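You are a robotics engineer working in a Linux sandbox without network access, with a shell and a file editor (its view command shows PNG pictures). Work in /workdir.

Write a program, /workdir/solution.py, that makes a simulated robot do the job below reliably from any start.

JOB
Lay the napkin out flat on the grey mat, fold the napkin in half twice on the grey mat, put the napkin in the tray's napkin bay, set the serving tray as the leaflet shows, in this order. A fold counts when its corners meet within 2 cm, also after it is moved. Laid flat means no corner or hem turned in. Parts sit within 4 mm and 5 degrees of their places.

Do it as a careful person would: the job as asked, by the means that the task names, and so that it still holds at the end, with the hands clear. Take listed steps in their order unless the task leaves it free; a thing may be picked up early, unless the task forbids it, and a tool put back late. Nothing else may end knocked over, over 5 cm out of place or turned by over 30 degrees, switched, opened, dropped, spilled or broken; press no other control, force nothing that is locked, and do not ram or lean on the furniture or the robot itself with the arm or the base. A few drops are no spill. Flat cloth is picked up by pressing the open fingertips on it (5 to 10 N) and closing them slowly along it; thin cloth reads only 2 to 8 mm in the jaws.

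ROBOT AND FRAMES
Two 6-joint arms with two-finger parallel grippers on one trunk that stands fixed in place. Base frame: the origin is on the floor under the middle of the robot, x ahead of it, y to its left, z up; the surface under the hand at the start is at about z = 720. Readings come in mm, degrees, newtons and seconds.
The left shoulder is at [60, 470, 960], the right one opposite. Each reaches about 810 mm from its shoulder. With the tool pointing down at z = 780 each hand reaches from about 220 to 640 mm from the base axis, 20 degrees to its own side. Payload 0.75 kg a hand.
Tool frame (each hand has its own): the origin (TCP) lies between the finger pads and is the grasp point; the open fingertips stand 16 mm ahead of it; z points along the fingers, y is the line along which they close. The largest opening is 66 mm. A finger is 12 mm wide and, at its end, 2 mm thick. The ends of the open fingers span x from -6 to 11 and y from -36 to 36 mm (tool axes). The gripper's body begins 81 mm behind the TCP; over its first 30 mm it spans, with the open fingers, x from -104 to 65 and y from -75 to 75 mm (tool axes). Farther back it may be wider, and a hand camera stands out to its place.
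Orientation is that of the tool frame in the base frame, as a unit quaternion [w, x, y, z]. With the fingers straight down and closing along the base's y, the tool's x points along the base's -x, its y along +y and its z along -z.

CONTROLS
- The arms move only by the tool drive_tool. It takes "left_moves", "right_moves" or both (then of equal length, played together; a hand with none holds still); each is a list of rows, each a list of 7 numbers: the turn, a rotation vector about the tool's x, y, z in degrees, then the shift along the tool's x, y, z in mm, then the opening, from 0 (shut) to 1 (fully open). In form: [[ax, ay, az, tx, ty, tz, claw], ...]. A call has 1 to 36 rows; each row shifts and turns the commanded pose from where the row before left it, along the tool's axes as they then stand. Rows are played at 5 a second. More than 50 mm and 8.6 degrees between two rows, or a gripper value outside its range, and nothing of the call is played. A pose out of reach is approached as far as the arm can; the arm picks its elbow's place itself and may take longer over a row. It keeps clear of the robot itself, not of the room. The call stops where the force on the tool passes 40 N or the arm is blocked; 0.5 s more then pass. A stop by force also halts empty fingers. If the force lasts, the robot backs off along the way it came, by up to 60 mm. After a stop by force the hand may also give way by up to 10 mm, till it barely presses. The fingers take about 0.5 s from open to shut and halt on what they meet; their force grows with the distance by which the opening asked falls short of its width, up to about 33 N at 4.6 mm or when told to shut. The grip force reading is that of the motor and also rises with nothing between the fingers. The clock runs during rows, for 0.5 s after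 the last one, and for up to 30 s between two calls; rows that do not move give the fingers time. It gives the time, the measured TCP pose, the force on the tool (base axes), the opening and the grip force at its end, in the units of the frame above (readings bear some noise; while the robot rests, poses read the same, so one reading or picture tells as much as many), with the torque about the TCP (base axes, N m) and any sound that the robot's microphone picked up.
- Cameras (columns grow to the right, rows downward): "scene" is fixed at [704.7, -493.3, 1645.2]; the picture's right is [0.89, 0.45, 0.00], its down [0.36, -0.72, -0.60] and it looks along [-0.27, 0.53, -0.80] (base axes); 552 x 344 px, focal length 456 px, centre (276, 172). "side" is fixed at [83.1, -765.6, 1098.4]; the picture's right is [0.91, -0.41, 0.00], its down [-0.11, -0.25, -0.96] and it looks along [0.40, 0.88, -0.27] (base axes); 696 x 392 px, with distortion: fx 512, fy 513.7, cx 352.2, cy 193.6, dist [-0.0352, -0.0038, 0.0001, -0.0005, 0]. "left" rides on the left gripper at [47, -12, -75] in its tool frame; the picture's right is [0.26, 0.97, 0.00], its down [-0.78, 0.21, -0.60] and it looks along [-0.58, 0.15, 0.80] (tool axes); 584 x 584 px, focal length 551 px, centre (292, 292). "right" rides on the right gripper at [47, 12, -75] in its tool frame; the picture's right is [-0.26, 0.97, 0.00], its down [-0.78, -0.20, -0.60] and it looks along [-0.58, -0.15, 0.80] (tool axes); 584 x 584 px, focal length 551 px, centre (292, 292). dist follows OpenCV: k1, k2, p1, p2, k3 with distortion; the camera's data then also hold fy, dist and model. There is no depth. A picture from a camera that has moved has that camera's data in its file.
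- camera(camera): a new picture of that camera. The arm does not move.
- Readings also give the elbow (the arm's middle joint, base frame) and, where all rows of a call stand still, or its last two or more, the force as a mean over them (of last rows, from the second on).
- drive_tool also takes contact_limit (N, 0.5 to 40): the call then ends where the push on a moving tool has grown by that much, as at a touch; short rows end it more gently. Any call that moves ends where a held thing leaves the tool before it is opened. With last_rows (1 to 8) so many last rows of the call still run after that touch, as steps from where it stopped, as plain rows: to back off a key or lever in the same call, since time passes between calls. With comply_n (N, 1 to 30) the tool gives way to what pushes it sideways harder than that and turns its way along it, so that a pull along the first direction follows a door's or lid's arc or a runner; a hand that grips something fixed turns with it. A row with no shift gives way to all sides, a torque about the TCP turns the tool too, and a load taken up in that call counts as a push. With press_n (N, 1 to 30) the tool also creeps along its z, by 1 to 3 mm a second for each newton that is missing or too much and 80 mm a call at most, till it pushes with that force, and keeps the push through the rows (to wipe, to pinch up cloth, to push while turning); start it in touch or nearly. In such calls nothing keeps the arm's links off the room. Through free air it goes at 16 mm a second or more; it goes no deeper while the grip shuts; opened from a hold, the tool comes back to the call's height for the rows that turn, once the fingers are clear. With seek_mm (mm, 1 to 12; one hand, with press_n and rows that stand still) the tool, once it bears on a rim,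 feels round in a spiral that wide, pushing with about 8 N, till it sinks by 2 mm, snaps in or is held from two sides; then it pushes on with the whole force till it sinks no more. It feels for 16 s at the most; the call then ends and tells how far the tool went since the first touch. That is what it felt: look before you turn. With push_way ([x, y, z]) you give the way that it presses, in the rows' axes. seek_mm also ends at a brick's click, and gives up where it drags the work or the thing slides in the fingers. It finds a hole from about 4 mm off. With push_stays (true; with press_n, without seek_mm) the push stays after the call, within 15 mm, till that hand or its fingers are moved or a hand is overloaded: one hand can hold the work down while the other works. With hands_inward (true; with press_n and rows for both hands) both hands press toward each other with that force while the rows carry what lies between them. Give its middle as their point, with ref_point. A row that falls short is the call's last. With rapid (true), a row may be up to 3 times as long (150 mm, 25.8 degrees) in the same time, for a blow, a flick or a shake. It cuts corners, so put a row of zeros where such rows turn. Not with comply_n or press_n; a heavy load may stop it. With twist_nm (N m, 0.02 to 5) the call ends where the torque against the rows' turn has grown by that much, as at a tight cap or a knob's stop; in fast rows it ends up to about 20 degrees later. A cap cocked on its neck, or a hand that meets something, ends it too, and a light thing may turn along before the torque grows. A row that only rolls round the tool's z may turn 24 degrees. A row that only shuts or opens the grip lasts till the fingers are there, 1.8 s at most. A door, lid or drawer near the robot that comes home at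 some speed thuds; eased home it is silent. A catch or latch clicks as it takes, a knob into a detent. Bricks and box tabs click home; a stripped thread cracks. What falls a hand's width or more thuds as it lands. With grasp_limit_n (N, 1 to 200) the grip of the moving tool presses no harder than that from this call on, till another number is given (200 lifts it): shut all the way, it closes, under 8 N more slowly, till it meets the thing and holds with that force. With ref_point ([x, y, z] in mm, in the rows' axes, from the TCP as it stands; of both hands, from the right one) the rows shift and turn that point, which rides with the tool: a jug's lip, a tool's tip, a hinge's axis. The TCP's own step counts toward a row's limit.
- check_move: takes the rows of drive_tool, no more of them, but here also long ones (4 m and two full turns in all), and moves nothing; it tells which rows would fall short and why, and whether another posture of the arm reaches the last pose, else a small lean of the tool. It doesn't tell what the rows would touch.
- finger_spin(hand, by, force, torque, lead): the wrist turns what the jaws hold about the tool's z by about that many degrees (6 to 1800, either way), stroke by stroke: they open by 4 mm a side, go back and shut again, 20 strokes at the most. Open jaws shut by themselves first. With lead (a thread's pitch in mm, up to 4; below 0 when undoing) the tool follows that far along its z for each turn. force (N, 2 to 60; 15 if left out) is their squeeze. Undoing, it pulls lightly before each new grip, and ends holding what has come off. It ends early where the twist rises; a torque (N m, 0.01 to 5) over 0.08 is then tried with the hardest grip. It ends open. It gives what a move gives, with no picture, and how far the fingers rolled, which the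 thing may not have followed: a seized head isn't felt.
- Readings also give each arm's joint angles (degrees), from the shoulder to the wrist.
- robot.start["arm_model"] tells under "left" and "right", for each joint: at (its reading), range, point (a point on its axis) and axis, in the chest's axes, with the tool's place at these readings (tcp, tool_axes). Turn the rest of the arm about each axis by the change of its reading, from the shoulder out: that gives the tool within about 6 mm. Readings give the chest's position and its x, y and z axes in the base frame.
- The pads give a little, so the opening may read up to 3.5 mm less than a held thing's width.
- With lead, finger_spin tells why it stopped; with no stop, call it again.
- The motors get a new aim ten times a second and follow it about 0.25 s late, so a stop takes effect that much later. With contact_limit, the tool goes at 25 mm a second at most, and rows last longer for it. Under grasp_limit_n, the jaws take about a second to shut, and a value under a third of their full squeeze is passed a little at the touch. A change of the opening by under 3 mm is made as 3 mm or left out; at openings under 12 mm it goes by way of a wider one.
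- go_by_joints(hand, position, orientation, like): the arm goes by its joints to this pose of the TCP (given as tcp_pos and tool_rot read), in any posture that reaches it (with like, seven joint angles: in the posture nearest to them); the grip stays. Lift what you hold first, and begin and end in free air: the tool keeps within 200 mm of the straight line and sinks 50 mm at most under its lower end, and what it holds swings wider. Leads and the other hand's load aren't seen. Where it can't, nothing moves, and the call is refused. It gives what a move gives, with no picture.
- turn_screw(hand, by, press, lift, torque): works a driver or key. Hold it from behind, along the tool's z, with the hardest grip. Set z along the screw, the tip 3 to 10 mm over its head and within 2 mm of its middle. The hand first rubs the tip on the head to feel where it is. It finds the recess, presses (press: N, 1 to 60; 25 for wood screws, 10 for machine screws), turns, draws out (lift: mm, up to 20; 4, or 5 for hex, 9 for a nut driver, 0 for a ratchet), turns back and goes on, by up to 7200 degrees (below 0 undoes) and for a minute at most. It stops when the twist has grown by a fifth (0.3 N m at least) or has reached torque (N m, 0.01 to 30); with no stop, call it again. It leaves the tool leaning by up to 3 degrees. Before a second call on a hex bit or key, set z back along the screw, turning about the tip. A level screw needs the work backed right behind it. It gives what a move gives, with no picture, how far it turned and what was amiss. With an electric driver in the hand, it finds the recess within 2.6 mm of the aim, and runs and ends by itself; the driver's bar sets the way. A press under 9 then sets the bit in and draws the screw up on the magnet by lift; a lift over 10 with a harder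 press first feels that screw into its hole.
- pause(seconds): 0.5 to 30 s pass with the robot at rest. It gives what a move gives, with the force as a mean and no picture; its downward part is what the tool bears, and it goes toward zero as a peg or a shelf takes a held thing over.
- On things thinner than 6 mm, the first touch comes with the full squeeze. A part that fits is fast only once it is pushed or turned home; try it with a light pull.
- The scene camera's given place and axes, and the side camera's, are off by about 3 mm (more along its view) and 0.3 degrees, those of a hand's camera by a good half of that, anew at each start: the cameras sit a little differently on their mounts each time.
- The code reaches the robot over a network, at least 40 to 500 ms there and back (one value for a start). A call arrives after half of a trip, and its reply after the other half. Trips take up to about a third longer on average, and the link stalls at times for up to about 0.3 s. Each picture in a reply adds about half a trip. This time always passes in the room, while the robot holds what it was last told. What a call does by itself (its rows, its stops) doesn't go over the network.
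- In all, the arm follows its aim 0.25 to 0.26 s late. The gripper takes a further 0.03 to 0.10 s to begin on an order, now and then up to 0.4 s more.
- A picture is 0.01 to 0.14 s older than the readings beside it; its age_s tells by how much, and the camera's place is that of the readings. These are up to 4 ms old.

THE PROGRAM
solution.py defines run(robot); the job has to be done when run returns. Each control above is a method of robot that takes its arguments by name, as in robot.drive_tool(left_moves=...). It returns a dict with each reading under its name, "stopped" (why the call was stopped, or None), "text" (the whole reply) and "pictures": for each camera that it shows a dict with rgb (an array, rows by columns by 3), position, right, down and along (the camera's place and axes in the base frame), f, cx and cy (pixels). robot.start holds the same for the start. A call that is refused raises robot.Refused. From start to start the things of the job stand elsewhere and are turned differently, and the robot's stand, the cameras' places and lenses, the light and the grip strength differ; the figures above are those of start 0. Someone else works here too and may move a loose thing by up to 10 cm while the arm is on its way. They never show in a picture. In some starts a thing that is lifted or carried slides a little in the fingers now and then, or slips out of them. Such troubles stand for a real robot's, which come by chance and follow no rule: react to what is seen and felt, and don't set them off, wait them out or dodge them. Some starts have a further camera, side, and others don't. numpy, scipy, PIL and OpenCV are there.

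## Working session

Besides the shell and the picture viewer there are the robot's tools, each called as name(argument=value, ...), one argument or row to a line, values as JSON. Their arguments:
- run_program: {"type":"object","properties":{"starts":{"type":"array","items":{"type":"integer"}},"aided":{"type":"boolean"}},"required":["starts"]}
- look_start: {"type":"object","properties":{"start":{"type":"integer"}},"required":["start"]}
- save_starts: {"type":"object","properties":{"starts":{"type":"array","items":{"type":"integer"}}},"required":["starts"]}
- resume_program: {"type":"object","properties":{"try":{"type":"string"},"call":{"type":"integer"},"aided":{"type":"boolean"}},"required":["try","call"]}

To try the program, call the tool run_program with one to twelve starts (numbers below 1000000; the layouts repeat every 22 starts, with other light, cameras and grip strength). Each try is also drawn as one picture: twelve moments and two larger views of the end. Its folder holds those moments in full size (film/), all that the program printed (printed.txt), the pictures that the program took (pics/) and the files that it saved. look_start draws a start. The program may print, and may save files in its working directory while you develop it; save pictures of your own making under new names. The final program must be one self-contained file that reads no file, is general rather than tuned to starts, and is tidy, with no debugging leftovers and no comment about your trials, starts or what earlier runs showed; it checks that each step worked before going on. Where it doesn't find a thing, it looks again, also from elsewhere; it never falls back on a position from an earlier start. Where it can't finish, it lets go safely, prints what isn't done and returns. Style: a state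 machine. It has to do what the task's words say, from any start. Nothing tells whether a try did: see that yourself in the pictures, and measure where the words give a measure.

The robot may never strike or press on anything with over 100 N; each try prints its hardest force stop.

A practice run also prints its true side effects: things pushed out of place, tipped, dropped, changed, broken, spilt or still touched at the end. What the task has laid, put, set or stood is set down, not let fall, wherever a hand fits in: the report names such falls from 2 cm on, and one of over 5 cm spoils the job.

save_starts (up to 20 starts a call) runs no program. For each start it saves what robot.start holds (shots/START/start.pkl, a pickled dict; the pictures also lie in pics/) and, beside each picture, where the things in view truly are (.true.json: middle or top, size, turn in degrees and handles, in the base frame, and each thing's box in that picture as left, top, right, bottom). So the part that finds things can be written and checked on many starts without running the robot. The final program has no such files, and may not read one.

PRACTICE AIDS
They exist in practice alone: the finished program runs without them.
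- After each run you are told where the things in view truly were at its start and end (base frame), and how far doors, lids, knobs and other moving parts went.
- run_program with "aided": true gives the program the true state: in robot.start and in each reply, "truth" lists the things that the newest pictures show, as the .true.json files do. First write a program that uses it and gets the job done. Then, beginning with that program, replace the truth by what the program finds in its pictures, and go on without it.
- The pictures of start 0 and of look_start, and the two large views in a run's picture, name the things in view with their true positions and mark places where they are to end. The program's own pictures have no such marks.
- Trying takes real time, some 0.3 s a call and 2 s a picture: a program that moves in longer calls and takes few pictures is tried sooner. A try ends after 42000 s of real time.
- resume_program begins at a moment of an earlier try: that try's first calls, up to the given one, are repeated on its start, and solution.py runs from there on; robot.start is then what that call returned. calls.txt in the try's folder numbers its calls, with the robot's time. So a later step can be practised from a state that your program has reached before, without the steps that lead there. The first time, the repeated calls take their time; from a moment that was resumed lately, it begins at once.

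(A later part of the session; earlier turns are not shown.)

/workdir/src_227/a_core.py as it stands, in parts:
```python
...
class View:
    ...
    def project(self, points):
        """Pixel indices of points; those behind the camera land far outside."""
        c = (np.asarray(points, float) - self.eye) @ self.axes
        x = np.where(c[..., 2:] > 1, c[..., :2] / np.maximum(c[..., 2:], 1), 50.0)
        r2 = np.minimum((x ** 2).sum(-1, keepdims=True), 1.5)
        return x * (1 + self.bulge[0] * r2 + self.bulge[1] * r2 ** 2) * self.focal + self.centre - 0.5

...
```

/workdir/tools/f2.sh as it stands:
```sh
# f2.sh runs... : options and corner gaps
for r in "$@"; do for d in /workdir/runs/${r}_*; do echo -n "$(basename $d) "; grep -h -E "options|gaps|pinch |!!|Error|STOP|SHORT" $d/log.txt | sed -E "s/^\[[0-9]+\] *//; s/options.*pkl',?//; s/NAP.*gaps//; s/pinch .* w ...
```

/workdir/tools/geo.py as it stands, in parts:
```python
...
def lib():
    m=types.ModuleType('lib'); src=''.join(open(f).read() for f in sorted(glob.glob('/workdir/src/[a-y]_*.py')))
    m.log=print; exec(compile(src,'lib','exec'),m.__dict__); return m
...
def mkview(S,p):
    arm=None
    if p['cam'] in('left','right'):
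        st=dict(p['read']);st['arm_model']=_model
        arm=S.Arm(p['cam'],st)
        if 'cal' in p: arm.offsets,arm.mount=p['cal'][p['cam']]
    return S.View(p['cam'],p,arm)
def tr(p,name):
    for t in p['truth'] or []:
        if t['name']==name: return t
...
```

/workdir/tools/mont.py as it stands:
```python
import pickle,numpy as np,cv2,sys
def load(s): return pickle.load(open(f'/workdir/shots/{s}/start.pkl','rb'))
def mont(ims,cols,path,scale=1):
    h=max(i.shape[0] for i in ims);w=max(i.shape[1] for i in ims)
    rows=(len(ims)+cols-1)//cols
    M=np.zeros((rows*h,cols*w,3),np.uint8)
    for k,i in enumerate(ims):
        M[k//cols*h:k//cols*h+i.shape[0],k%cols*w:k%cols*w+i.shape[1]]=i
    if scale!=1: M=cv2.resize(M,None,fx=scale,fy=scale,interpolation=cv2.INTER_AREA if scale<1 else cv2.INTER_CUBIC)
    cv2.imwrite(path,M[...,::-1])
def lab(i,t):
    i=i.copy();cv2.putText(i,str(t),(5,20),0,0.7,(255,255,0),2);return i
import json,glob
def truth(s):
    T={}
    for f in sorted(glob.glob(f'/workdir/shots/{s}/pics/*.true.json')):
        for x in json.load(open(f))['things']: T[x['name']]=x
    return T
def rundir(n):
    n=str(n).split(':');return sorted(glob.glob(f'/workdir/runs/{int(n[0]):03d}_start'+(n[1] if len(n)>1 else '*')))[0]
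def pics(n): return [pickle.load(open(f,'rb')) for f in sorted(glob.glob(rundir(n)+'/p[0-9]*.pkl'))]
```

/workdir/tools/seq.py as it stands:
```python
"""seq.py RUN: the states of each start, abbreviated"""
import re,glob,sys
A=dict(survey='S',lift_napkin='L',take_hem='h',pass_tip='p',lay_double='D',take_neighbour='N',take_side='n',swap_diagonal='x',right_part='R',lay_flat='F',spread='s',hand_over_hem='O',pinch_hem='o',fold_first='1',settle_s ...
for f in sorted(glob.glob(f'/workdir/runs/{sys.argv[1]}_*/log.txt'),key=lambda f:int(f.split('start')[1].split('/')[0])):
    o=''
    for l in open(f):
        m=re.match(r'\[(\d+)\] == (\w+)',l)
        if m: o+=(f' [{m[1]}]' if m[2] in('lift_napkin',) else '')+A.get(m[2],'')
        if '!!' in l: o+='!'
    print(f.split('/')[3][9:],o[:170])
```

run_program(
  starts=[355,361,364,430,366,398,420,408,377,483,487,491],
  aided=true,
)

```text
start 355: the program ran to its end; ended at 629 s after 371 calls; force stops 0; side effects: table napkin is still touched; picture: runs/228_start355/film.png
truly, at the start (base frame, mm): napkin middle [459.0, -83.0, 747.0], its own corners [[380.0, 24.0, 727.0], [396.0, -148.0, 727.0], [452.0, -93.0, 797.0], [559.0, 3.0, 727.0]], 21% lying open; grey mat top [568.0, 320.0, 720.0], turned -90.0 degrees; serving tray middle [489.0, -79.0, 730.0], turned -96.0 degrees; oil cruet middle [654.0, -321.0, 767.0], turned 137.0 degrees; yellow stopper middle [579.0, -370.0, 733.0], turned 22.0 degrees; salt pot middle [600.0, -454.0, 743.0], turned -26.0 degrees; blue lid middle [311.0, -444.0, 732.0], turned -86.0 degrees; oregano pot middle [478.0, -413.0, 743.0], turned -38.0 degrees; green lid middle [394.0, -305.0, 732.0], turned 136.0 degrees; pepper pot middle [315.0, -332.0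, 743.0], turned -85.0 degrees; black lid middle [547.0, -304.0, 732.0], turned 19.0 degrees; olive oil tin middle [362.0, -575.0, 740.0], turned 0.0 degrees; caper jar middle [493.0, -575.0, 753.0], turned -90.0 degrees; sea salt box middle [583.0, -570.0, 740.0], turned -86.0 degrees
truly, at the end (base frame, mm): napkin middle [483.0, 227.0, 751.0], its own corners [[398.0, 110.0, 888.0], [342.0, 253.0, 721.0], [618.0, 433.0, 721.0], [371.0, 317.0, 739.0]], 40% lying open; grey mat top [568.0, 320.0, 720.0], turned -90.0 degrees; tray's napkin bay top [449.0, -74.0, 726.0], turned -96.0 degrees; serving tray middle [489.0, -79.0, 730.0], turned -96.0 degrees; oil cruet middle [654.0, -321.0, 767.0], turned 137.0 degrees; yellow stopper middle [579.0, -370.0, 733.0], turned 22.0 degrees; salt pot middle [600.0, -454.0, 743.0], turned -26.0 degrees; blue lid middle [311.0, -444.0, 732.0], turned -86.0 degrees; oregano pot middle [478.0, -413.0, 743.0], turned -38.0 degrees; green lid middle [394.0, -305.0, 732.0], turned 136.0 degrees; pepper pot middle [315.0, -332.0, 743.0], turned -85.0 degrees; black lid middle [547.0, -304.0, 732.0], turned 19.0 degrees
truly, parts that move: brown carton left bottom flap turns from 90 (shut) to 0 (open) degrees: 0 at the start, 0 to 0 on the way, 0 at the end; brown carton left wall turns from 90 (shut) to 0 (open) degrees: 2 at the start, 2 to 2 on the way, 2 at the end
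540 s, check_bay: the corners of the fold lie 18 mm apart
^^^^^^^^^
SystemError: out of real time

start 361: the program ran to its end; ended at 705 s after 442 calls; force stops 0; side effects: none; picture: runs/228_start361/film.png
truly, at the start (base frame, mm): napkin middle [452.0, 27.0, 747.0], its own corners [[361.0, 125.0, 727.0], [395.0, -45.0, 727.0], [446.0, 17.0, 797.0], [541.0, 124.0, 727.0]], 21% lying open; grey mat top [568.0, 420.0, 720.0], turned -90.0 degrees; tray's napkin bay top [440.0, 34.0, 726.0], turned -90.0 degrees; serving tray middle [480.0, 34.0, 730.0], turned -90.0 degrees; oil cruet middle [582.0, -164.0, 767.0], turned -160.0 degrees; yellow stopper middle [621.0, -247.0, 733.0], turned -64.0 degrees; salt pot middle [481.0, -214.0, 743.0], turned -95.0 degrees; blue lid middle [553.0, -298.0, 732.0], turned -81.0 degrees; oregano pot middle [391.0, -186.0, 743.0], turned -90.0 degrees; green lid middle [440.0, -292.0, 732.0], turned 14.0 degrees; pepper pot middle [313.0, -213.0, 743.0], turned -96.0 degrees; black lid middle [339.0, -299.0, 732.0], turned -102.0 degrees; olive oil tin middle [362.0, -475.0, 740.0], turned 0.0 degrees; caper jar middle [493.0, -475.0, 753.0], turned -90.0 degrees; sea salt box middle [583.0, -470.0, 740.0], turned -86.0 degrees
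truly, at the end (base frame, mm): napkin middle [436.0, 36.0, 730.0], its own corners [[525.0, 131.0, 727.0], [525.0, 124.0, 727.0], [516.0, 124.0, 732.0], [519.0, 131.0, 732.0]], 26% lying open; grey mat top [568.0, 420.0, 720.0], turned -90.0 degrees; tray's napkin bay top [441.0, 34.0, 726.0], turned -90.0 degrees; serving tray middle [481.0, 35.0, 730.0], turned -90.0 degrees; oil cruet middle [582.0, -164.0, 767.0], turned -160.0 degrees; yellow stopper middle [621.0, -247.0, 733.0], turned -64.0 degrees; salt pot middle [481.0, -214.0, 743.0], turned -95.0 degrees; blue lid middle [553.0, -298.0, 732.0], turned -81.0 degrees; oregano pot middle [391.0, -186.0, 743.0], turned -90.0 degrees; green lid middle [440.0, -292.0, 732.0], turned 14.0 degrees; pepper pot middle [313.0, -213.0, 743.0], turned -96.0 degrees; black lid middle [339.0, -299.0, 732.0], turned -102.0 degrees; olive oil tin middle [362.0, -475.0, 740.0], turned 0.0 degrees; tray leaflet middle [798.0, -36.0, 853.0], turned -98.0 degrees; caper jar middle [493.0, -475.0, 753.0], turned -90.0 degrees
truly, parts that move: brown carton left wall turns from 90 (shut) to 0 (open) degrees: 2 at the start, 2 to 2 on the way, 2 at the end; brown carton left top flap turns from 90 (shut) to 0 (open) degrees: 0 at the start, 0 to 0 on the way, 0 at the end
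279 s, mark_hem: the fingers did not get hold of the cloth
590 s, stow: the fingers did not get hold of the cloth
628 s, stow: the fingers did not get hold of the cloth
^^^^^^^^^
SystemError: out of real time

start 364: the program ran to its end; ended at 696 s after 371 calls; force stops 0; side effects: table napkin is still touched; picture: runs/228_start364/film.png
truly, at the start (base frame, mm): napkin middle [470.0, -55.0, 747.0], its own corners [[391.0, 53.0, 727.0], [407.0, -119.0, 727.0], [463.0, -64.0, 797.0], [570.0, 32.0, 727.0]], 21% lying open; grey mat top [568.0, 320.0, 720.0], turned -90.0 degrees; serving tray middle [500.0, -51.0, 730.0], turned -96.0 degrees; oil cruet middle [653.0, -349.0, 767.0], turned -63.0 degrees; yellow stopper middle [638.0, -283.0, 733.0], turned 119.0 degrees; salt pot middle [502.0, -270.0, 743.0], turned -93.0 degrees; blue lid middle [487.0, -378.0, 732.0], turned 43.0 degrees; oregano pot middle [422.0, -300.0, 743.0], turned -60.0 degrees; green lid middle [396.0, -407.0, 732.0], turned -133.0 degrees; pepper pot middle [310.0, -297.0, 743.0], turned 149.0 degrees; black lid middle [301.0, -384.0, 732.0], turned -100.0 degrees; caper jar middle [493.0, -575.0, 753.0], turned -90.0 degrees; olive oil tin middle [362.0, -575.0, 740.0], turned 0.0 degrees; sea salt box middle [583.0, -570.0, 740.0], turned -86.0 degrees; tray leaflet middle [803.0, -191.0, 853.0], turned -90.0 degrees
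truly, at the end (base frame, mm): napkin middle [526.0, 448.0, 724.0], its own corners [[635.0, 507.0, 721.0], [638.0, 505.0, 721.0], [640.0, 499.0, 726.0], [640.0, 507.0, 722.0]], 25% lying open; grey mat top [568.0, 320.0, 720.0], turned -90.0 degrees; tray's napkin bay top [460.0, -46.0, 726.0], turned -96.0 degrees; serving tray middle [500.0, -50.0, 730.0], turned -96.0 degrees; oil cruet middle [653.0, -349.0, 767.0], turned -63.0 degrees; yellow stopper middle [638.0, -283.0, 733.0], turned 119.0 degrees; salt pot middle [502.0, -270.0, 743.0], turned -93.0 degrees; blue lid middle [487.0, -378.0, 732.0], turned 43.0 degrees; oregano pot middle [422.0, -300.0, 743.0], turned -60.0 degrees; green lid middle [396.0, -407.0, 732.0], turned -133.0 degrees; pepper pot middle [310.0, -297.0, 743.0], turned 149.0 degrees; black lid middle [301.0, -384.0, 732.0], turned -100.0 degrees; folded t-shirt middle [471.0, 749.0, 751.0], turned -89.0 degrees; folded t-shirt middle [468.0, 752.0, 730.0], turned -91.0 degrees; laundry tub middle [803.0, 750.0, 762.0], turned -90.0 degrees; purple t-shirt middle [812.0, 760.0, 759.0], its own corners (two of the hem, then the upper outer ends) [[732.0, 764.0, 726.0], [807.0, 782.0, 725.0], [829.0, 661.0, 725.0], [752.0, 833.0, 727.0]], the middle of its top edge [904.0, 707.0, 726.0], 17% lying open
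truly, parts that move: brown carton left bottom flap turns from 90 (shut) to 0 (open) degrees: 0 at the start, 0 to 0 on the way, 0 at the end
304 s, mark_hem: the fingers did not get hold of the cloth
368 s, mark_hem: the fingers did not get hold of the cloth
^^^^^^^^^
SystemError: out of real time

start 430: the program ran to its end; ended at 730 s after 474 calls; force stops 0; side effects: none; picture: runs/228_start430/film.png
truly, at the start (base frame, mm): napkin middle [470.0, -55.0, 747.0], its own corners [[391.0, 53.0, 727.0], [407.0, -119.0, 727.0], [463.0, -64.0, 797.0], [570.0, 32.0, 727.0]], 21% lying open; grey mat top [568.0, 320.0, 720.0], turned -90.0 degrees; tray's napkin bay top [460.0, -47.0, 726.0], turned -96.0 degrees; serving tray middle [500.0, -51.0, 730.0], turned -96.0 degrees; oil cruet middle [653.0, -349.0, 767.0], turned -63.0 degrees; yellow stopper middle [638.0, -283.0, 733.0], turned 119.0 degrees; salt pot middle [502.0, -270.0, 743.0], turned -93.0 degrees; blue lid middle [487.0, -378.0, 732.0], turned 43.0 degrees; oregano pot middle [422.0, -300.0, 743.0], turned -60.0 degrees; green lid middle [396.0, -407.0, 732.0], turned -133.0 degrees; pepper pot middle [310.0, -297.0, 743.0], turned 149.0 degrees; black lid middle [301.0, -384.0, 732.0], turned -100.0 degrees
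truly, at the end (base frame, mm): napkin middle [455.0, -47.0, 728.0], its own corners [[561.0, 28.0, 727.0], [557.0, 20.0, 727.0], [551.0, 30.0, 731.0], [553.0, 35.0, 728.0]], 27% lying open; grey mat top [568.0, 320.0, 720.0], turned -90.0 degrees; tray's napkin bay top [460.0, -46.0, 726.0], turned -96.0 degrees; serving tray middle [500.0, -50.0, 730.0], turned -96.0 degrees; oil cruet middle [653.0, -349.0, 767.0], turned -63.0 degrees; yellow stopper middle [638.0, -283.0, 733.0], turned 119.0 degrees; salt pot middle [533.0, -323.0, 743.0], turned -95.0 degrees; blue lid middle [487.0, -378.0, 732.0], turned 43.0 degrees; oregano pot middle [422.0, -300.0, 743.0], turned -60.0 degrees; green lid middle [396.0, -407.0, 732.0], turned -133.0 degrees; pepper pot middle [310.0, -297.0, 743.0], turned 149.0 degrees; black lid middle [301.0, -384.0, 732.0], turned -100.0 degrees; olive oil tin middle [362.0, -575.0, 740.0], turned 0.0 degrees; caper jar middle [493.0, -575.0, 753.0], turned -90.0 degrees
truly, parts that move: brown carton left bottom flap turns from 90 (shut) to 0 (open) degrees: 0 at the start, 0 to 0 on the way, 0 at the end
423 s, take_end: the fingers did not get hold of the cloth
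474 s, take_end: the fingers did not get hold of the cloth
707 s, take_part: the salt pot is not where it was
^^^^^^^^^
SystemError: out of real time

start 366: the program ran to its end; ended at 471 s after 222 calls; force stops 0; side effects: table napkin is still touched; picture: runs/228_start366/film.png
truly, at the start (base frame, mm): napkin middle [415.0, 73.0, 747.0], its own corners [[334.0, 179.0, 727.0], [352.0, 7.0, 727.0], [408.0, 63.0, 797.0], [513.0, 160.0, 727.0]], 21% lying open; grey mat top [568.0, 420.0, 720.0], turned -90.0 degrees; serving tray middle [444.0, 77.0, 730.0], turned -95.0 degrees; oil cruet middle [549.0, -239.0, 767.0], turned 122.0 degrees; yellow stopper middle [370.0, -237.0, 733.0], turned -101.0 degrees; salt pot middle [639.0, -277.0, 743.0], turned -172.0 degrees; blue lid middle [523.0, -317.0, 732.0], turned 49.0 degrees; oregano pot middle [388.0, -354.0, 743.0], turned 141.0 degrees; green lid middle [445.0, -208.0, 732.0], turned -121.0 degrees; pepper pot middle [307.0, -213.0, 743.0], turned -80.0 degrees; black lid middle [313.0, -289.0, 732.0], turned -73.0 degrees; olive oil tin middle [362.0, -475.0, 740.0], turned 0.0 degrees; caper jar middle [493.0, -475.0, 753.0], turned -90.0 degrees; sea salt box middle [583.0, -470.0, 740.0], turned -86.0 degrees
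truly, at the end (base frame, mm): napkin middle [507.0, 292.0, 768.0], its own corners [[370.0, 363.0, 738.0], [658.0, 465.0, 760.0], [375.0, 310.0, 729.0], [415.0, 128.0, 897.0]], 38% lying open; grey mat top [568.0, 420.0, 720.0], turned -90.0 degrees; tray's napkin bay top [405.0, 81.0, 726.0], turned -95.0 degrees; serving tray middle [444.0, 77.0, 730.0], turned -95.0 degrees; oil cruet middle [549.0, -239.0, 767.0], turned 122.0 degrees; yellow stopper middle [370.0, -237.0, 733.0], turned -101.0 degrees; salt pot middle [639.0, -277.0, 743.0], turned -172.0 degrees; blue lid middle [523.0, -317.0, 732.0], turned 49.0 degrees; oregano pot middle [388.0, -354.0, 743.0], turned 141.0 degrees; green lid middle [445.0, -208.0, 732.0], turned -121.0 degrees; pepper pot middle [307.0, -213.0, 743.0], turned -80.0 degrees; black lid middle [313.0, -289.0, 732.0], turned -73.0 degrees; laundry tub middle [803.0, 850.0, 762.0], turned -90.0 degrees; purple t-shirt middle [812.0, 860.0, 759.0], its own corners (two of the hem, then the upper outer ends) [[732.0, 864.0, 726.0], [807.0, 882.0, 725.0], [829.0, 761.0, 725.0], [752.0, 933.0, 727.0]], the middle of its top edge [904.0, 807.0, 726.0], 17% lying open; folded t-shirt middle [471.0, 849.0, 751.0], turned -89.0 degrees; tray leaflet middle [800.0, -107.0, 853.0], turned -90.0 degrees
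truly, parts that move: brown carton left bottom flap turns from 90 (shut) to 0 (open) degrees: 0 at the start, 0 to 0 on the way, 0 at the end; brown carton left wall turns from 90 (shut) to 0 (open) degrees: 2 at the start, 2 to 2 on the way, 2 at the end; brown carton left top flap turns from 90 (shut) to 0 (open) degrees: 0 at the start, 0 to 0 on the way, 0 at the end
^^^^^^^^^
SystemError: out of real time

start 398: the program ran to its end; ended at 626 s after 315 calls; force stops 0; side effects: table napkin is still touched; picture: runs/228_start398/film.png
truly, at the start (base frame, mm): napkin middle [377.0, 9.0, 747.0], its own corners [[279.0, 99.0, 727.0], [327.0, -67.0, 727.0], [372.0, -1.0, 797.0], [459.0, 113.0, 727.0]], 21% lying open; grey mat top [518.0, 370.0, 720.0], turned -90.0 degrees; tray's napkin bay top [365.0, 15.0, 726.0], turned -85.0 degrees; serving tray middle [405.0, 19.0, 730.0], turned -85.0 degrees; oil cruet middle [614.0, -340.0, 767.0], turned 10.0 degrees; yellow stopper middle [484.0, -372.0, 733.0], turned -84.0 degrees; salt pot middle [437.0, -308.0, 743.0], turned -108.0 degrees; blue lid middle [602.0, -227.0, 732.0], turned 139.0 degrees; oregano pot middle [411.0, -233.0, 743.0], turned -101.0 degrees; green lid middle [367.0, -326.0, 732.0], turned -93.0 degrees; pepper pot middle [277.0, -239.0, 743.0], turned -108.0 degrees; black lid middle [281.0, -336.0, 732.0], turned 110.0 degrees; caper jar middle [443.0, -525.0, 753.0], turned -90.0 degrees; olive oil tin middle [312.0, -525.0, 740.0], turned 0.0 degrees; sea salt box middle [533.0, -520.0, 740.0], turned -86.0 degrees; shipping label middle [593.0, -645.0, 795.0], turned -90.0 degrees
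truly, at the end (base frame, mm): napkin middle [370.0, 1.0, 729.0], its own corners [[438.0, 100.0, 727.0], [435.0, 99.0, 727.0], [448.0, 103.0, 730.0], [449.0, 106.0, 727.0]], 25% lying open; grey mat top [518.0, 370.0, 720.0], turned -90.0 degrees; tray's napkin bay top [366.0, 15.0, 726.0], turned -85.0 degrees; serving tray middle [406.0, 19.0, 730.0], turned -85.0 degrees; oil cruet middle [614.0, -340.0, 767.0], turned 10.0 degrees; yellow stopper middle [484.0, -372.0, 733.0], turned -84.0 degrees; salt pot middle [437.0, -308.0, 743.0], turned -108.0 degrees; blue lid middle [602.0, -227.0, 732.0], turned 139.0 degrees; oregano pot middle [411.0, -233.0, 743.0], turned -101.0 degrees; green lid middle [367.0, -326.0, 732.0], turned -93.0 degrees; pepper pot middle [277.0, -239.0, 743.0], turned -108.0 degrees; black lid middle [281.0, -336.0, 732.0], turned 110.0 degrees; olive oil tin middle [312.0, -525.0, 740.0], turned 0.0 degrees; caper jar middle [443.0, -525.0, 753.0], turned -90.0 degrees; sea salt box middle [533.0, -520.0, 740.0], turned -86.0 degrees; tray leaflet middle [782.0, -119.0, 853.0], turned -90.0 degrees
truly, parts that move: brown carton left top flap turns from 90 (shut) to 0 (open) degrees: 0 at the start, 0 to 0 on the way, 0 at the end; brown carton left bottom flap turns from 90 (shut) to 0 (open) degrees: 0 at the start, 0 to 0 on the way, 0 at the end
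^^^^^^^^^
SystemError: out of real time

start 420: the program ran to its end; ended at 570 s after 302 calls; force stops 0; side effects: table napkin is still touched; picture: runs/228_start420/film.png
truly, at the start (base frame, mm): napkin middle [377.0, 9.0, 747.0], its own corners [[279.0, 99.0, 727.0], [327.0, -67.0, 727.0], [372.0, -1.0, 797.0], [459.0, 113.0, 727.0]], 21% lying open; grey mat top [518.0, 370.0, 720.0], turned -90.0 degrees; tray's napkin bay top [365.0, 15.0, 726.0], turned -85.0 degrees; serving tray middle [405.0, 19.0, 730.0], turned -85.0 degrees; oil cruet middle [614.0, -340.0, 767.0], turned 10.0 degrees; yellow stopper middle [484.0, -372.0, 733.0], turned -84.0 degrees; salt pot middle [437.0, -308.0, 743.0], turned -108.0 degrees; blue lid middle [602.0, -227.0, 732.0], turned 139.0 degrees; oregano pot middle [411.0, -233.0, 743.0], turned -101.0 degrees; green lid middle [367.0, -326.0, 732.0], turned -93.0 degrees; pepper pot middle [277.0, -239.0, 743.0], turned -108.0 degrees; black lid middle [281.0, -336.0, 732.0], turned 110.0 degrees; olive oil tin middle [312.0, -525.0, 740.0], turned 0.0 degrees; caper jar middle [443.0, -525.0, 753.0], turned -90.0 degrees; sea salt box middle [533.0, -520.0, 740.0], turned -86.0 degrees
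truly, at the end (base frame, mm): napkin middle [331.0, 102.0, 1242.0], its own corners [[381.0, 138.0, 1116.0], [318.0, 92.0, 1395.0], [314.0, 42.0, 1080.0], [395.0, 100.0, 1153.0]], 9% lying open; grey mat top [518.0, 370.0, 720.0], turned -90.0 degrees; tray's napkin bay top [365.0, 15.0, 726.0], turned -85.0 degrees; serving tray middle [405.0, 18.0, 730.0], turned -85.0 degrees; oil cruet middle [614.0, -340.0, 767.0], turned 10.0 degrees; yellow stopper middle [484.0, -372.0, 733.0], turned -84.0 degrees; salt pot middle [437.0, -308.0, 743.0], turned -108.0 degrees; blue lid middle [602.0, -227.0, 732.0], turned 139.0 degrees; oregano pot middle [411.0, -233.0, 743.0], turned -101.0 degrees; green lid middle [367.0, -326.0, 732.0], turned -93.0 degrees; pepper pot middle [277.0, -239.0, 743.0], turned -108.0 degrees; black lid middle [281.0, -336.0, 732.0], turned 110.0 degrees
truly, parts that move: brown carton left wall turns from 90 (shut) to 0 (open) degrees: 2 at the start, 2 to 2 on the way, 2 at the end
434 s, check_strip: the corners of the fold lie 20 mm apart
^^^^^^^^^
SystemError: out of real time

start 408: the program ran to its end; ended at 513 s after 261 calls; force stops 0; side effects: table napkin is still touched; picture: runs/228_start408/film.png
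truly, at the start (base frame, mm): napkin middle [470.0, -55.0, 747.0], its own corners [[391.0, 53.0, 727.0], [407.0, -119.0, 727.0], [463.0, -64.0, 797.0], [570.0, 32.0, 727.0]], 21% lying open; grey mat top [568.0, 320.0, 720.0], turned -90.0 degrees; tray's napkin bay top [460.0, -47.0, 726.0], turned -96.0 degrees; serving tray middle [500.0, -51.0, 730.0], turned -96.0 degrees; oil cruet middle [653.0, -349.0, 767.0], turned -63.0 degrees; yellow stopper middle [638.0, -283.0, 733.0], turned 119.0 degrees; salt pot middle [502.0, -270.0, 743.0], turned -93.0 degrees; blue lid middle [487.0, -378.0, 732.0], turned 43.0 degrees; oregano pot middle [422.0, -300.0, 743.0], turned -60.0 degrees; green lid middle [396.0, -407.0, 732.0], turned -133.0 degrees; pepper pot middle [310.0, -297.0, 743.0], turned 149.0 degrees; black lid middle [301.0, -384.0, 732.0], turned -100.0 degrees
truly, at the end (base frame, mm): napkin middle [506.0, 260.0, 723.0], its own corners [[259.0, 174.0, 728.0], [594.0, 27.0, 743.0], [748.0, 359.0, 728.0], [424.0, 485.0, 721.0]], 93% lying open; grey mat top [568.0, 320.0, 720.0], turned -90.0 degrees; tray's napkin bay top [460.0, -46.0, 726.0], turned -96.0 degrees; serving tray middle [500.0, -50.0, 730.0], turned -96.0 degrees; oil cruet middle [653.0, -349.0, 767.0], turned -63.0 degrees; yellow stopper middle [638.0, -283.0, 733.0], turned 119.0 degrees; salt pot middle [502.0, -270.0, 743.0], turned -93.0 degrees; blue lid middle [487.0, -378.0, 732.0], turned 43.0 degrees; oregano pot middle [422.0, -300.0, 743.0], turned -60.0 degrees; green lid middle [396.0, -407.0, 732.0], turned -133.0 degrees; pepper pot middle [310.0, -297.0, 743.0], turned 149.0 degrees; black lid middle [301.0, -384.0, 732.0], turned -100.0 degrees; folded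 t-shirt middle [471.0, 749.0, 751.0], turned -89.0 degrees; folded t-shirt middle [468.0, 752.0, 730.0], turned -91.0 degrees; laundry tub middle [803.0, 750.0, 762.0], turned -90.0 degrees; purple t-shirt middle [812.0, 760.0, 759.0], its own corners (two of the hem, then the upper outer ends) [[732.0, 764.0, 726.0], [807.0, 782.0, 725.0], [829.0, 661.0, 725.0], [752.0, 833.0, 727.0]], the middle of its top edge [904.0, 707.0, 726.0], 17% lying open
truly, parts that move: brown carton left bottom flap turns from 90 (shut) to 0 (open) degrees: 0 at the start, 0 to 0 on the way, 0 at the end
277 s, spread: the napkin does not lie open
^^^^^^^^^
SystemError: out of real time

start 377: the program ran to its end; ended at 590 s after 340 calls; force stops 0; side effects: table napkin is still touched; picture: runs/228_start377/film.png
truly, at the start (base frame, mm): napkin middle [459.0, -84.0, 747.0], its own corners [[380.0, 24.0, 727.0], [396.0, -148.0, 727.0], [452.0, -93.0, 797.0], [559.0, 3.0, 727.0]], 21% lying open; grey mat top [568.0, 320.0, 720.0], turned -90.0 degrees; serving tray middle [489.0, -79.0, 730.0], turned -96.0 degrees; oil cruet middle [654.0, -321.0, 767.0], turned 137.0 degrees; yellow stopper middle [579.0, -371.0, 733.0], turned 22.0 degrees; salt pot middle [600.0, -454.0, 743.0], turned -26.0 degrees; blue lid middle [311.0, -444.0, 732.0], turned -86.0 degrees; oregano pot middle [477.0, -413.0, 743.0], turned -38.0 degrees; green lid middle [394.0, -305.0, 732.0], turned 136.0 degrees; pepper pot middle [315.0, -332.0, 743.0], turned -85.0 degrees; black lid middle [547.0, -305.0, 732.0], turned 19.0 degrees; olive oil tin middle [362.0, -575.0, 740.0], turned 0.0 degrees; caper jar middle [493.0, -575.0, 753.0], turned -90.0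 degrees; sea salt box middle [583.0, -570.0, 740.0], turned -86.0 degrees
truly, at the end (base frame, mm): napkin middle [731.0, 189.0, 962.0], its own corners [[637.0, 45.0, 1152.0], [630.0, 46.0, 786.0], [809.0, 362.0, 787.0], [799.0, 351.0, 1092.0]], 14% lying open; grey mat top [568.0, 320.0, 720.0], turned -90.0 degrees; tray's napkin bay top [449.0, -75.0, 726.0], turned -96.0 degrees; serving tray middle [489.0, -79.0, 730.0], turned -96.0 degrees; oil cruet middle [654.0, -321.0, 767.0], turned 137.0 degrees; yellow stopper middle [579.0, -371.0, 733.0], turned 22.0 degrees; salt pot middle [600.0, -454.0, 743.0], turned -26.0 degrees; blue lid middle [311.0, -444.0, 732.0], turned -86.0 degrees; oregano pot middle [477.0, -413.0, 743.0], turned -38.0 degrees; green lid middle [394.0, -305.0, 732.0], turned 136.0 degrees; pepper pot middle [315.0, -332.0, 743.0], turned -85.0 degrees; black lid middle [547.0, -305.0, 732.0], turned 19.0 degrees; tray leaflet middle [823.0, -222.0, 853.0], turned -87.0 degrees
truly, parts that move: brown carton left wall turns from 90 (shut) to 0 (open) degrees: 2 at the start, 2 to 2 on the way, 2 at the end
488 s, check_square: the corners of the fold lie 32 mm apart
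^^^^^^^^^
SystemError: out of real time

start 483: the program ran to its end; ended at 1045 s after 706 calls; force stops 0; side effects: none; picture: runs/228_start483/film.png
truly, at the start (base frame, mm): napkin middle [411.0, 82.0, 747.0], its own corners [[316.0, 176.0, 727.0], [357.0, 8.0, 727.0], [405.0, 71.0, 797.0], [496.0, 182.0, 727.0]], 21% lying open; grey mat top [568.0, 420.0, 720.0], turned -90.0 degrees; tray's napkin bay top [399.0, 88.0, 726.0], turned -87.0 degrees; serving tray middle [439.0, 90.0, 730.0], turned -87.0 degrees; oil cruet middle [624.0, -165.0, 767.0], turned -102.0 degrees; yellow stopper middle [579.0, -228.0, 733.0], turned 127.0 degrees; salt pot middle [520.0, -147.0, 743.0], turned -159.0 degrees; blue lid middle [642.0, -306.0, 732.0], turned 81.0 degrees; oregano pot middle [516.0, -268.0, 743.0], turned -64.0 degrees; green lid middle [440.0, -265.0, 732.0], turned -95.0 degrees; pepper pot middle [308.0, -151.0, 743.0], turned -56.0 degrees; black lid middle [314.0, -263.0, 732.0], turned -53.0 degrees; olive oil tin middle [362.0, -475.0, 740.0], turned 0.0 degrees; caper jar middle [493.0, -475.0, 753.0], turned -90.0 degrees; sea salt box middle [583.0, -470.0, 740.0], turned -86.0 degrees
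truly, at the end (base frame, mm): napkin middle [523.0, 446.0, 726.0], its own corners [[580.0, 481.0, 737.0], [557.0, 356.0, 724.0], [505.0, 225.0, 752.0], [605.0, 417.0, 721.0]], 33% lying open; grey mat top [568.0, 420.0, 720.0], turned -90.0 degrees; tray's napkin bay top [399.0, 90.0, 726.0], turned -87.0 degrees; serving tray middle [439.0, 92.0, 730.0], turned -87.0 degrees; oil cruet middle [560.0, 194.0, 773.0], turned -32.0 degrees; yellow stopper middle [614.0, -210.0, 733.0], turned 103.0 degrees; salt pot middle [561.0, 131.0, 749.0], turned -125.0 degrees; blue lid middle [561.0, 131.0, 777.0], turned -82.0 degrees; oregano pot middle [564.0, 65.0, 749.0], turned -2.0 degrees; green lid middle [563.0, 66.0, 777.0], turned -11.0 degrees; pepper pot middle [568.0, 3.0, 749.0], turned -46.0 degrees; black lid middle [567.0, 2.0, 777.0], turned -49.0 degrees; olive oil tin middle [362.0, -475.0, 740.0], turned 0.0 degrees; caper jar middle [493.0, -475.0, 753.0], turned -90.0 degrees; brown carton left bottom flap middle [335.0, -640.0, 728.0], turned to 0.0 degrees (shut 90.0, open 0.0); brown carton left wall middle [418.0, -640.0, 728.0], turned to 2.0 degrees (shut 90.0, open 0.0)
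truly, parts that move: brown carton left wall turns from 90 (shut) to 0 (open) degrees: 2 at the start, 2 to 2 on the way, 2 at the end; brown carton left top flap turns from 90 (shut) to 0 (open) degrees: 0 at the start, 0 to 0 on the way, 0 at the end; brown carton left bottom flap turns from 90 (shut) to 0 (open) degrees: 0 at the start, 0 to 0 on the way, 0 at the end; brown carton front bottom flap turns from 90 (shut) to 0 (open) degrees: 0 at the start, 0 to 0 on the way, 0 at the end
221 s, take_part: the fingers did not get the oregano pot
681 s, take_part: the yellow stopper is not where it was
717 s, take_part: the yellow stopper is not where it was
752 s, take_part: the yellow stopper is not where it was
787 s, take_part: the yellow stopper is not where it was
822 s, take_part: the yellow stopper is not where it was
857 s, take_part: the yellow stopper is not where it was
893 s, take_part: the yellow stopper is not where it was
928 s, take_part: the yellow stopper is not where it was
964 s, take_part: the yellow stopper is not where it was
999 s, take_part: the yellow stopper is not where it was
1034 s, take_part: the yellow stopper is not where it was
Not done: the napkin does not lie folded in its bay.
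Not done: the yellow stopper is not in its place.

start 487: the program ran to its end; ended at 697 s after 477 calls; force stops 0; side effects: none; picture: runs/228_start487/film.png
truly, at the start (base frame, mm): napkin middle [459.0, -84.0, 747.0], its own corners [[380.0, 24.0, 727.0], [396.0, -148.0, 727.0], [452.0, -93.0, 797.0], [559.0, 3.0, 727.0]], 21% lying open; grey mat top [568.0, 320.0, 720.0], turned -90.0 degrees; serving tray middle [489.0, -79.0, 730.0], turned -96.0 degrees; oil cruet middle [654.0, -321.0, 767.0], turned 137.0 degrees; yellow stopper middle [579.0, -371.0, 733.0], turned 22.0 degrees; salt pot middle [600.0, -454.0, 743.0], turned -26.0 degrees; blue lid middle [311.0, -444.0, 732.0], turned -86.0 degrees; oregano pot middle [477.0, -413.0, 743.0], turned -38.0 degrees; green lid middle [394.0, -305.0, 732.0], turned 136.0 degrees; pepper pot middle [315.0, -332.0, 743.0], turned -85.0 degrees; black lid middle [547.0, -305.0, 732.0], turned 19.0 degrees; olive oil tin middle [362.0, -575.0, 740.0], turned 0.0 degrees; caper jar middle [493.0, -575.0, 753.0], turned -90.0 degrees; sea salt box middle [583.0, -570.0, 740.0], turned -86.0 degrees
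truly, at the end (base frame, mm): napkin middle [549.0, 323.0, 727.0], its own corners [[541.0, 517.0, 721.0], [458.0, 322.0, 721.0], [508.0, 85.0, 721.0], [465.0, 309.0, 721.0]], 35% lying open; grey mat top [568.0, 320.0, 720.0], turned -90.0 degrees; tray's napkin bay top [449.0, -79.0, 726.0], turned -97.0 degrees; serving tray middle [489.0, -84.0, 730.0], turned -97.0 degrees; oil cruet middle [626.0, -3.0, 773.0], turned 94.0 degrees; yellow stopper middle [625.0, -3.0, 834.0], turned -151.0 degrees; salt pot middle [618.0, -66.0, 749.0], turned 9.0 degrees; blue lid middle [618.0, -66.0, 777.0], turned -135.0 degrees; oregano pot middle [611.0, -130.0, 749.0], turned -14.0 degrees; green lid middle [611.0, -130.0, 777.0], turned 142.0 degrees; pepper pot middle [603.0, -192.0, 749.0], turned -87.0 degrees; black lid middle [603.0, -192.0, 777.0], turned 49.0 degrees; olive oil tin middle [362.0, -575.0, 740.0], turned 0.0 degrees; caper jar middle [493.0, -575.0, 753.0], turned -90.0 degrees; sea salt box middle [583.0, -570.0, 740.0], turned -86.0 degrees
truly, parts that move: brown carton left bottom flap turns from 90 (shut) to 0 (open) degrees: 0 at the start, 0 to 0 on the way, 0 at the end; brown carton left wall turns from 90 (shut) to 0 (open) degrees: 2 at the start, 2 to 2 on the way, 2 at the end; brown carton left top flap turns from 90 (shut) to 0 (open) degrees: 0 at the start, 0 to 0 on the way, 0 at the end
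622 s, take_part: the yellow stopper is not where it was
Not done: the napkin does not lie folded in its bay.

start 491: the program ran to its end; ended at 1193 s after 642 calls; force stops 0; side effects: none; picture: runs/228_start491/film.png
truly, at the start (base frame, mm): napkin middle [382.0, -3.0, 747.0], its own corners [[304.0, 105.0, 727.0], [318.0, -67.0, 727.0], [375.0, -12.0, 797.0], [483.0, 82.0, 727.0]], 21% lying open; grey mat top [518.0, 370.0, 720.0], turned -90.0 degrees; serving tray middle [412.0, 1.0, 730.0], turned -97.0 degrees; oil cruet middle [510.0, -237.0, 767.0], turned 150.0 degrees; yellow stopper middle [414.0, -236.0, 733.0], turned -15.0 degrees; salt pot middle [576.0, -348.0, 743.0], turned -47.0 degrees; blue lid middle [480.0, -361.0, 732.0], turned 2.0 degrees; oregano pot middle [345.0, -241.0, 743.0], turned -97.0 degrees; green lid middle [402.0, -319.0, 732.0], turned 65.0 degrees; pepper pot middle [251.0, -245.0, 743.0], turned 34.0 degrees; black lid middle [302.0, -325.0, 732.0], turned 48.0 degrees; caper jar middle [443.0, -525.0, 753.0], turned -90.0 degrees; sea salt box middle [533.0, -520.0, 740.0], turned -86.0 degrees; olive oil tin middle [312.0, -525.0, 740.0], turned 0.0 degrees; tray leaflet middle [780.0, -165.0, 853.0], turned -91.0 degrees
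truly, at the end (base frame, mm): napkin middle [483.0, 384.0, 728.0], its own corners [[540.0, 505.0, 740.0], [548.0, 294.0, 721.0], [507.0, 150.0, 721.0], [550.0, 354.0, 721.0]], 32% lying open; grey mat top [518.0, 370.0, 720.0], turned -90.0 degrees; tray's napkin bay top [378.0, 5.0, 726.0], turned -97.0 degrees; serving tray middle [418.0, 0.0, 730.0], turned -97.0 degrees; oil cruet middle [553.0, 78.0, 773.0], turned -112.0 degrees; yellow stopper middle [309.0, -181.0, 733.0], turned -79.0 degrees; salt pot middle [545.0, 17.0, 749.0], turned -15.0 degrees; blue lid middle [546.0, 18.0, 777.0], turned 33.0 degrees; oregano pot middle [538.0, -47.0, 749.0], turned -93.0 degrees; green lid middle [537.0, -47.0, 777.0], turned 83.0 degrees; pepper pot middle [531.0, -111.0, 749.0], turned 80.0 degrees; black lid middle [532.0, -111.0, 777.0], turned 53.0 degrees; olive oil tin middle [312.0, -525.0, 740.0], turned 0.0 degrees; caper jar middle [443.0, -525.0, 753.0], turned -90.0 degrees; sea salt box middle [533.0, -520.0, 740.0], turned -86.0 degrees; brown carton left bottom flap middle [286.0, -690.0, 728.0], turned to 0.0 degrees (shut 90.0, open 0.0)
truly, parts that move: brown carton left bottom flap turns from 90 (shut) to 0 (open) degrees: 0 at the start, 0 to 0 on the way, 0 at the end; brown carton left wall turns from 90 (shut) to 0 (open) degrees: 2 at the start, 2 to 2 on the way, 2 at the end; brown carton left top flap turns from 90 (shut) to 0 (open) degrees: 0 at the start, 0 to 0 on the way, 0 at the end
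668 s, take_part: the yellow stopper is not where it was
715 s, take_part: the yellow stopper is not where it was
761 s, take_part: the yellow stopper is not where it was
808 s, take_part: the yellow stopper is not where it was
855 s, take_part: the yellow stopper is not where it was
901 s, take_part: the yellow stopper is not where it was
947 s, take_part: the yellow stopper is not where it was
993 s, take_part: the yellow stopper is not where it was
1040 s, take_part: the yellow stopper is not where it was
1086 s, take_part: the yellow stopper is not where it was
1132 s, take_part: the yellow stopper is not where it was
1178 s, take_part: the yellow stopper is not where it was
Not done: the napkin does not lie folded in its bay.
Not done: the yellow stopper is not in its place.
```

```bash
cd /workdir; python3 tools/seq.py 228 | cut -c1-200; for s in 483 487 491; do echo; grep -E "lying|toppled|righting|stood" runs/228_start$s/log.txt | sed -E "s/'name': //; s/'size': \[[^]]*\], //; s/, 'foot_top_z.*//" | cut -c1-230 | head -9; done; grep -A28 "move yellow" runs/228_start487/log.txt | tail -32 | grep -v hover | cut -c1-150
```

```text
355 S [29]LhDNFsmOo1evt2cfcWBB! [329]LhDNn
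361 S [29]LhDNFsm!smOo1evt2cfcW!cW!cWB
364 S [29]LhDNFsm!sm!smOo1evt2cf
366 S [29]LhDNnxhDNnxhDNnxhphphD
377 S [29]LhDNFsmOo1evt2cfc! [295]LhDNF
398 S [29]LhDNFsmOo1evt2cfcW
408 S [29]LhDNFs! [147]LhphphDNFs
420 S [29]LhDNFsmOo1ev! [243]LhDNnxh
430 S [29]LhDNFsmOo1evt!evt!evt2cfcWBBP!P
483 S [29]LhP+!P+P+++++P!P!P!P!P!P!P!P!P!P!P!P!
487 S [29]LhP+++PRPRP++++P!P+C
491 S [29]LhPP+++++++P!P!P!P!P!P!P!P!P!P!P!P!P!


[177]    lying 0.53 [ 652. -320.  742.]
[179]    toppled 0.57 [ 654. -320.  742.] -168 {'oil cruet', 'centre': [676.0, -315.0, 742.0], 'yaw': 104.0, 'tilt': 90
[179]    righting right 101 [ 654. -320.  742.] -168 [25. -2. -1.] [ 454. -365.  742.] [ -23. -155.  -11.] {'oil cruet', 'centre': [676.0, -315.0, 742.0], 'yaw': 104.0, 'tilt': 90
[192]    stood {'oil cruet', 'centre': [442.0, -376.0, 742.0], 'yaw': -49.0, 'tilt': 90
[214]    lying 0.7 [ 448. -358.  742.]
[216]    toppled 0.59 [ 450. -358.  742.] 42 {'oil cruet', 'centre': [439.0, -372.0, 741.0], 'yaw': -49.0, 'tilt': 90
[216]    righting right 3 [ 450. -358.  742.] 42 [43. 26. 21.] [ 304. -260.  750.] [-32.   1.  -1.] {'oil cruet', 'centre': [439.0, -372.0, 741.0], 'yaw': -49.0, 'tilt': 90
[229]    stood {'oil cruet', 'centre': [304.0, -262.0, 770.0], 'yaw': -3.0, 'tilt': 10

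[439]    found yellow stopper ['0.96/0.51'] [-6.5 -0.6  0. ]
[439] == choose_way t=646.0 real=852
[441]    cork [ 17.4 -67.7   0. ] slant [-0.  0.]
[441] == aim_at_seat t=649.9 real=856
[443]    seat right [ 3.4  7.9 -0.6] 0.94
[443] == take_part t=653.6 real=860
[443]    move yellow stopper right lean 40 rolls (0, 0) cost 26 rise 112 to [620.5 -11.8 809.5] strength 32
[445]    part [ 0.2 -0.2 -6.6] 0.88 [-6.2 -0.7 -6.6]
[451]    grasp w 21.2 [ 1.2 -1.6 -1.5]
[451] == carry_part t=663.2 real=869
[453]    carried fit [-1.9  0.8  6.6] 0.78 true [  0.5  -0.1 -11.5] 180 w 21.2
[453] == seat_part t=670.0 real=878
[456]       over [-0.7  1.3  2.2]
[457]       down [-1.9 -0.5 -4.5] [-10.8  -8.5   3.8]
[458]       push 4 [ 0.9  0.8 -0. ] [2.  1.6 8. ]
[459]       above 1.0
[460]       push 10 [ 0.6  0.3 -0.3] [ 7.7  7.1 12.8]
[461]       push 17 [ 1.6  0.7 -1. ] [ 8.1  6.2 17.8]
[462]       push 24 [ 1.7  0.5 -1.5] [-4.4 -3.9 23.3]
[463]       push 30 [ 1.7  0.4 -4.1] [-10.   -8.8  26.9]
[464]       left -2.6
[466] == check_part t=684.3 real=902
[468]    verify yellow stopper [-2.   3.8  3.8] proud 4.4 0.89 ('TRUE', array([-1. ,  0. ,  0.5]), 'tilt', 168, [489.0, -84.0])
[468] == choose_way t=686.1 real=904
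[468] == check_tray t=686.1 real=904
[470]    verify blue lid [ 1.3  0.  -1.7] proud -2.4 1.0 ('TRUE', array([ 0. ,  0. , -7.5]), 'tilt', 0, [489.0, -84.0])
[472]    verify green lid [ 0.1 -1.2 -0.7] proud -0.7 1.0 ('TRUE', array([ 0. ,  0. , -7.5]), 'tilt', 0, [489.0, -84.0])
[474]    verify black lid [-2.3 -1.3  2.7] proud 2.7 1.0 ('TRUE', array([ 0. ,  0. , -7.5]), 'tilt', 0, [489.0, -84.0])
[476]    verify yellow stopper [-1.3  4.3  3.3] proud 3.9 0.86 ('TRUE', array([-1. ,  0. ,  0.5]), 'tilt', 168, [489.0, -84.0])
[477] == end t=697.0 real=916
```

```bash
cd /workdir/tools; cat > ly4.py <<'E'
from geo import *
S=lib();ims=[]
for a in ('228:483','228:487','228:491'):
    P=pics(a); k=[i for i,p in enumerate(P) if p['tag'].startswith('cork')]
    i=k[-1]; Q=[P[i]]+[p for p in P[i:] if p['tag'].startswith('part!')][:1]
    for p in Q:
        t=tr(p,'yellow stopper');v=mkview(S,p);u=np.clip(v.project(np.array(t['centre'])).astype(int),70,514)
        ims.append(lab(cv2.resize(p['rgb'][u[1]-70:u[1]+70,u[0]-70:u[0]+70][::-1,::-1].copy(),(240,240),interpolation=cv2.INTER_CUBIC),f"{a} tilt {t.get('tilt')}"))
mont(ims,6,'/workdir/view/m.png')
E
python3 ly4.py
```

```text
(no output)
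```

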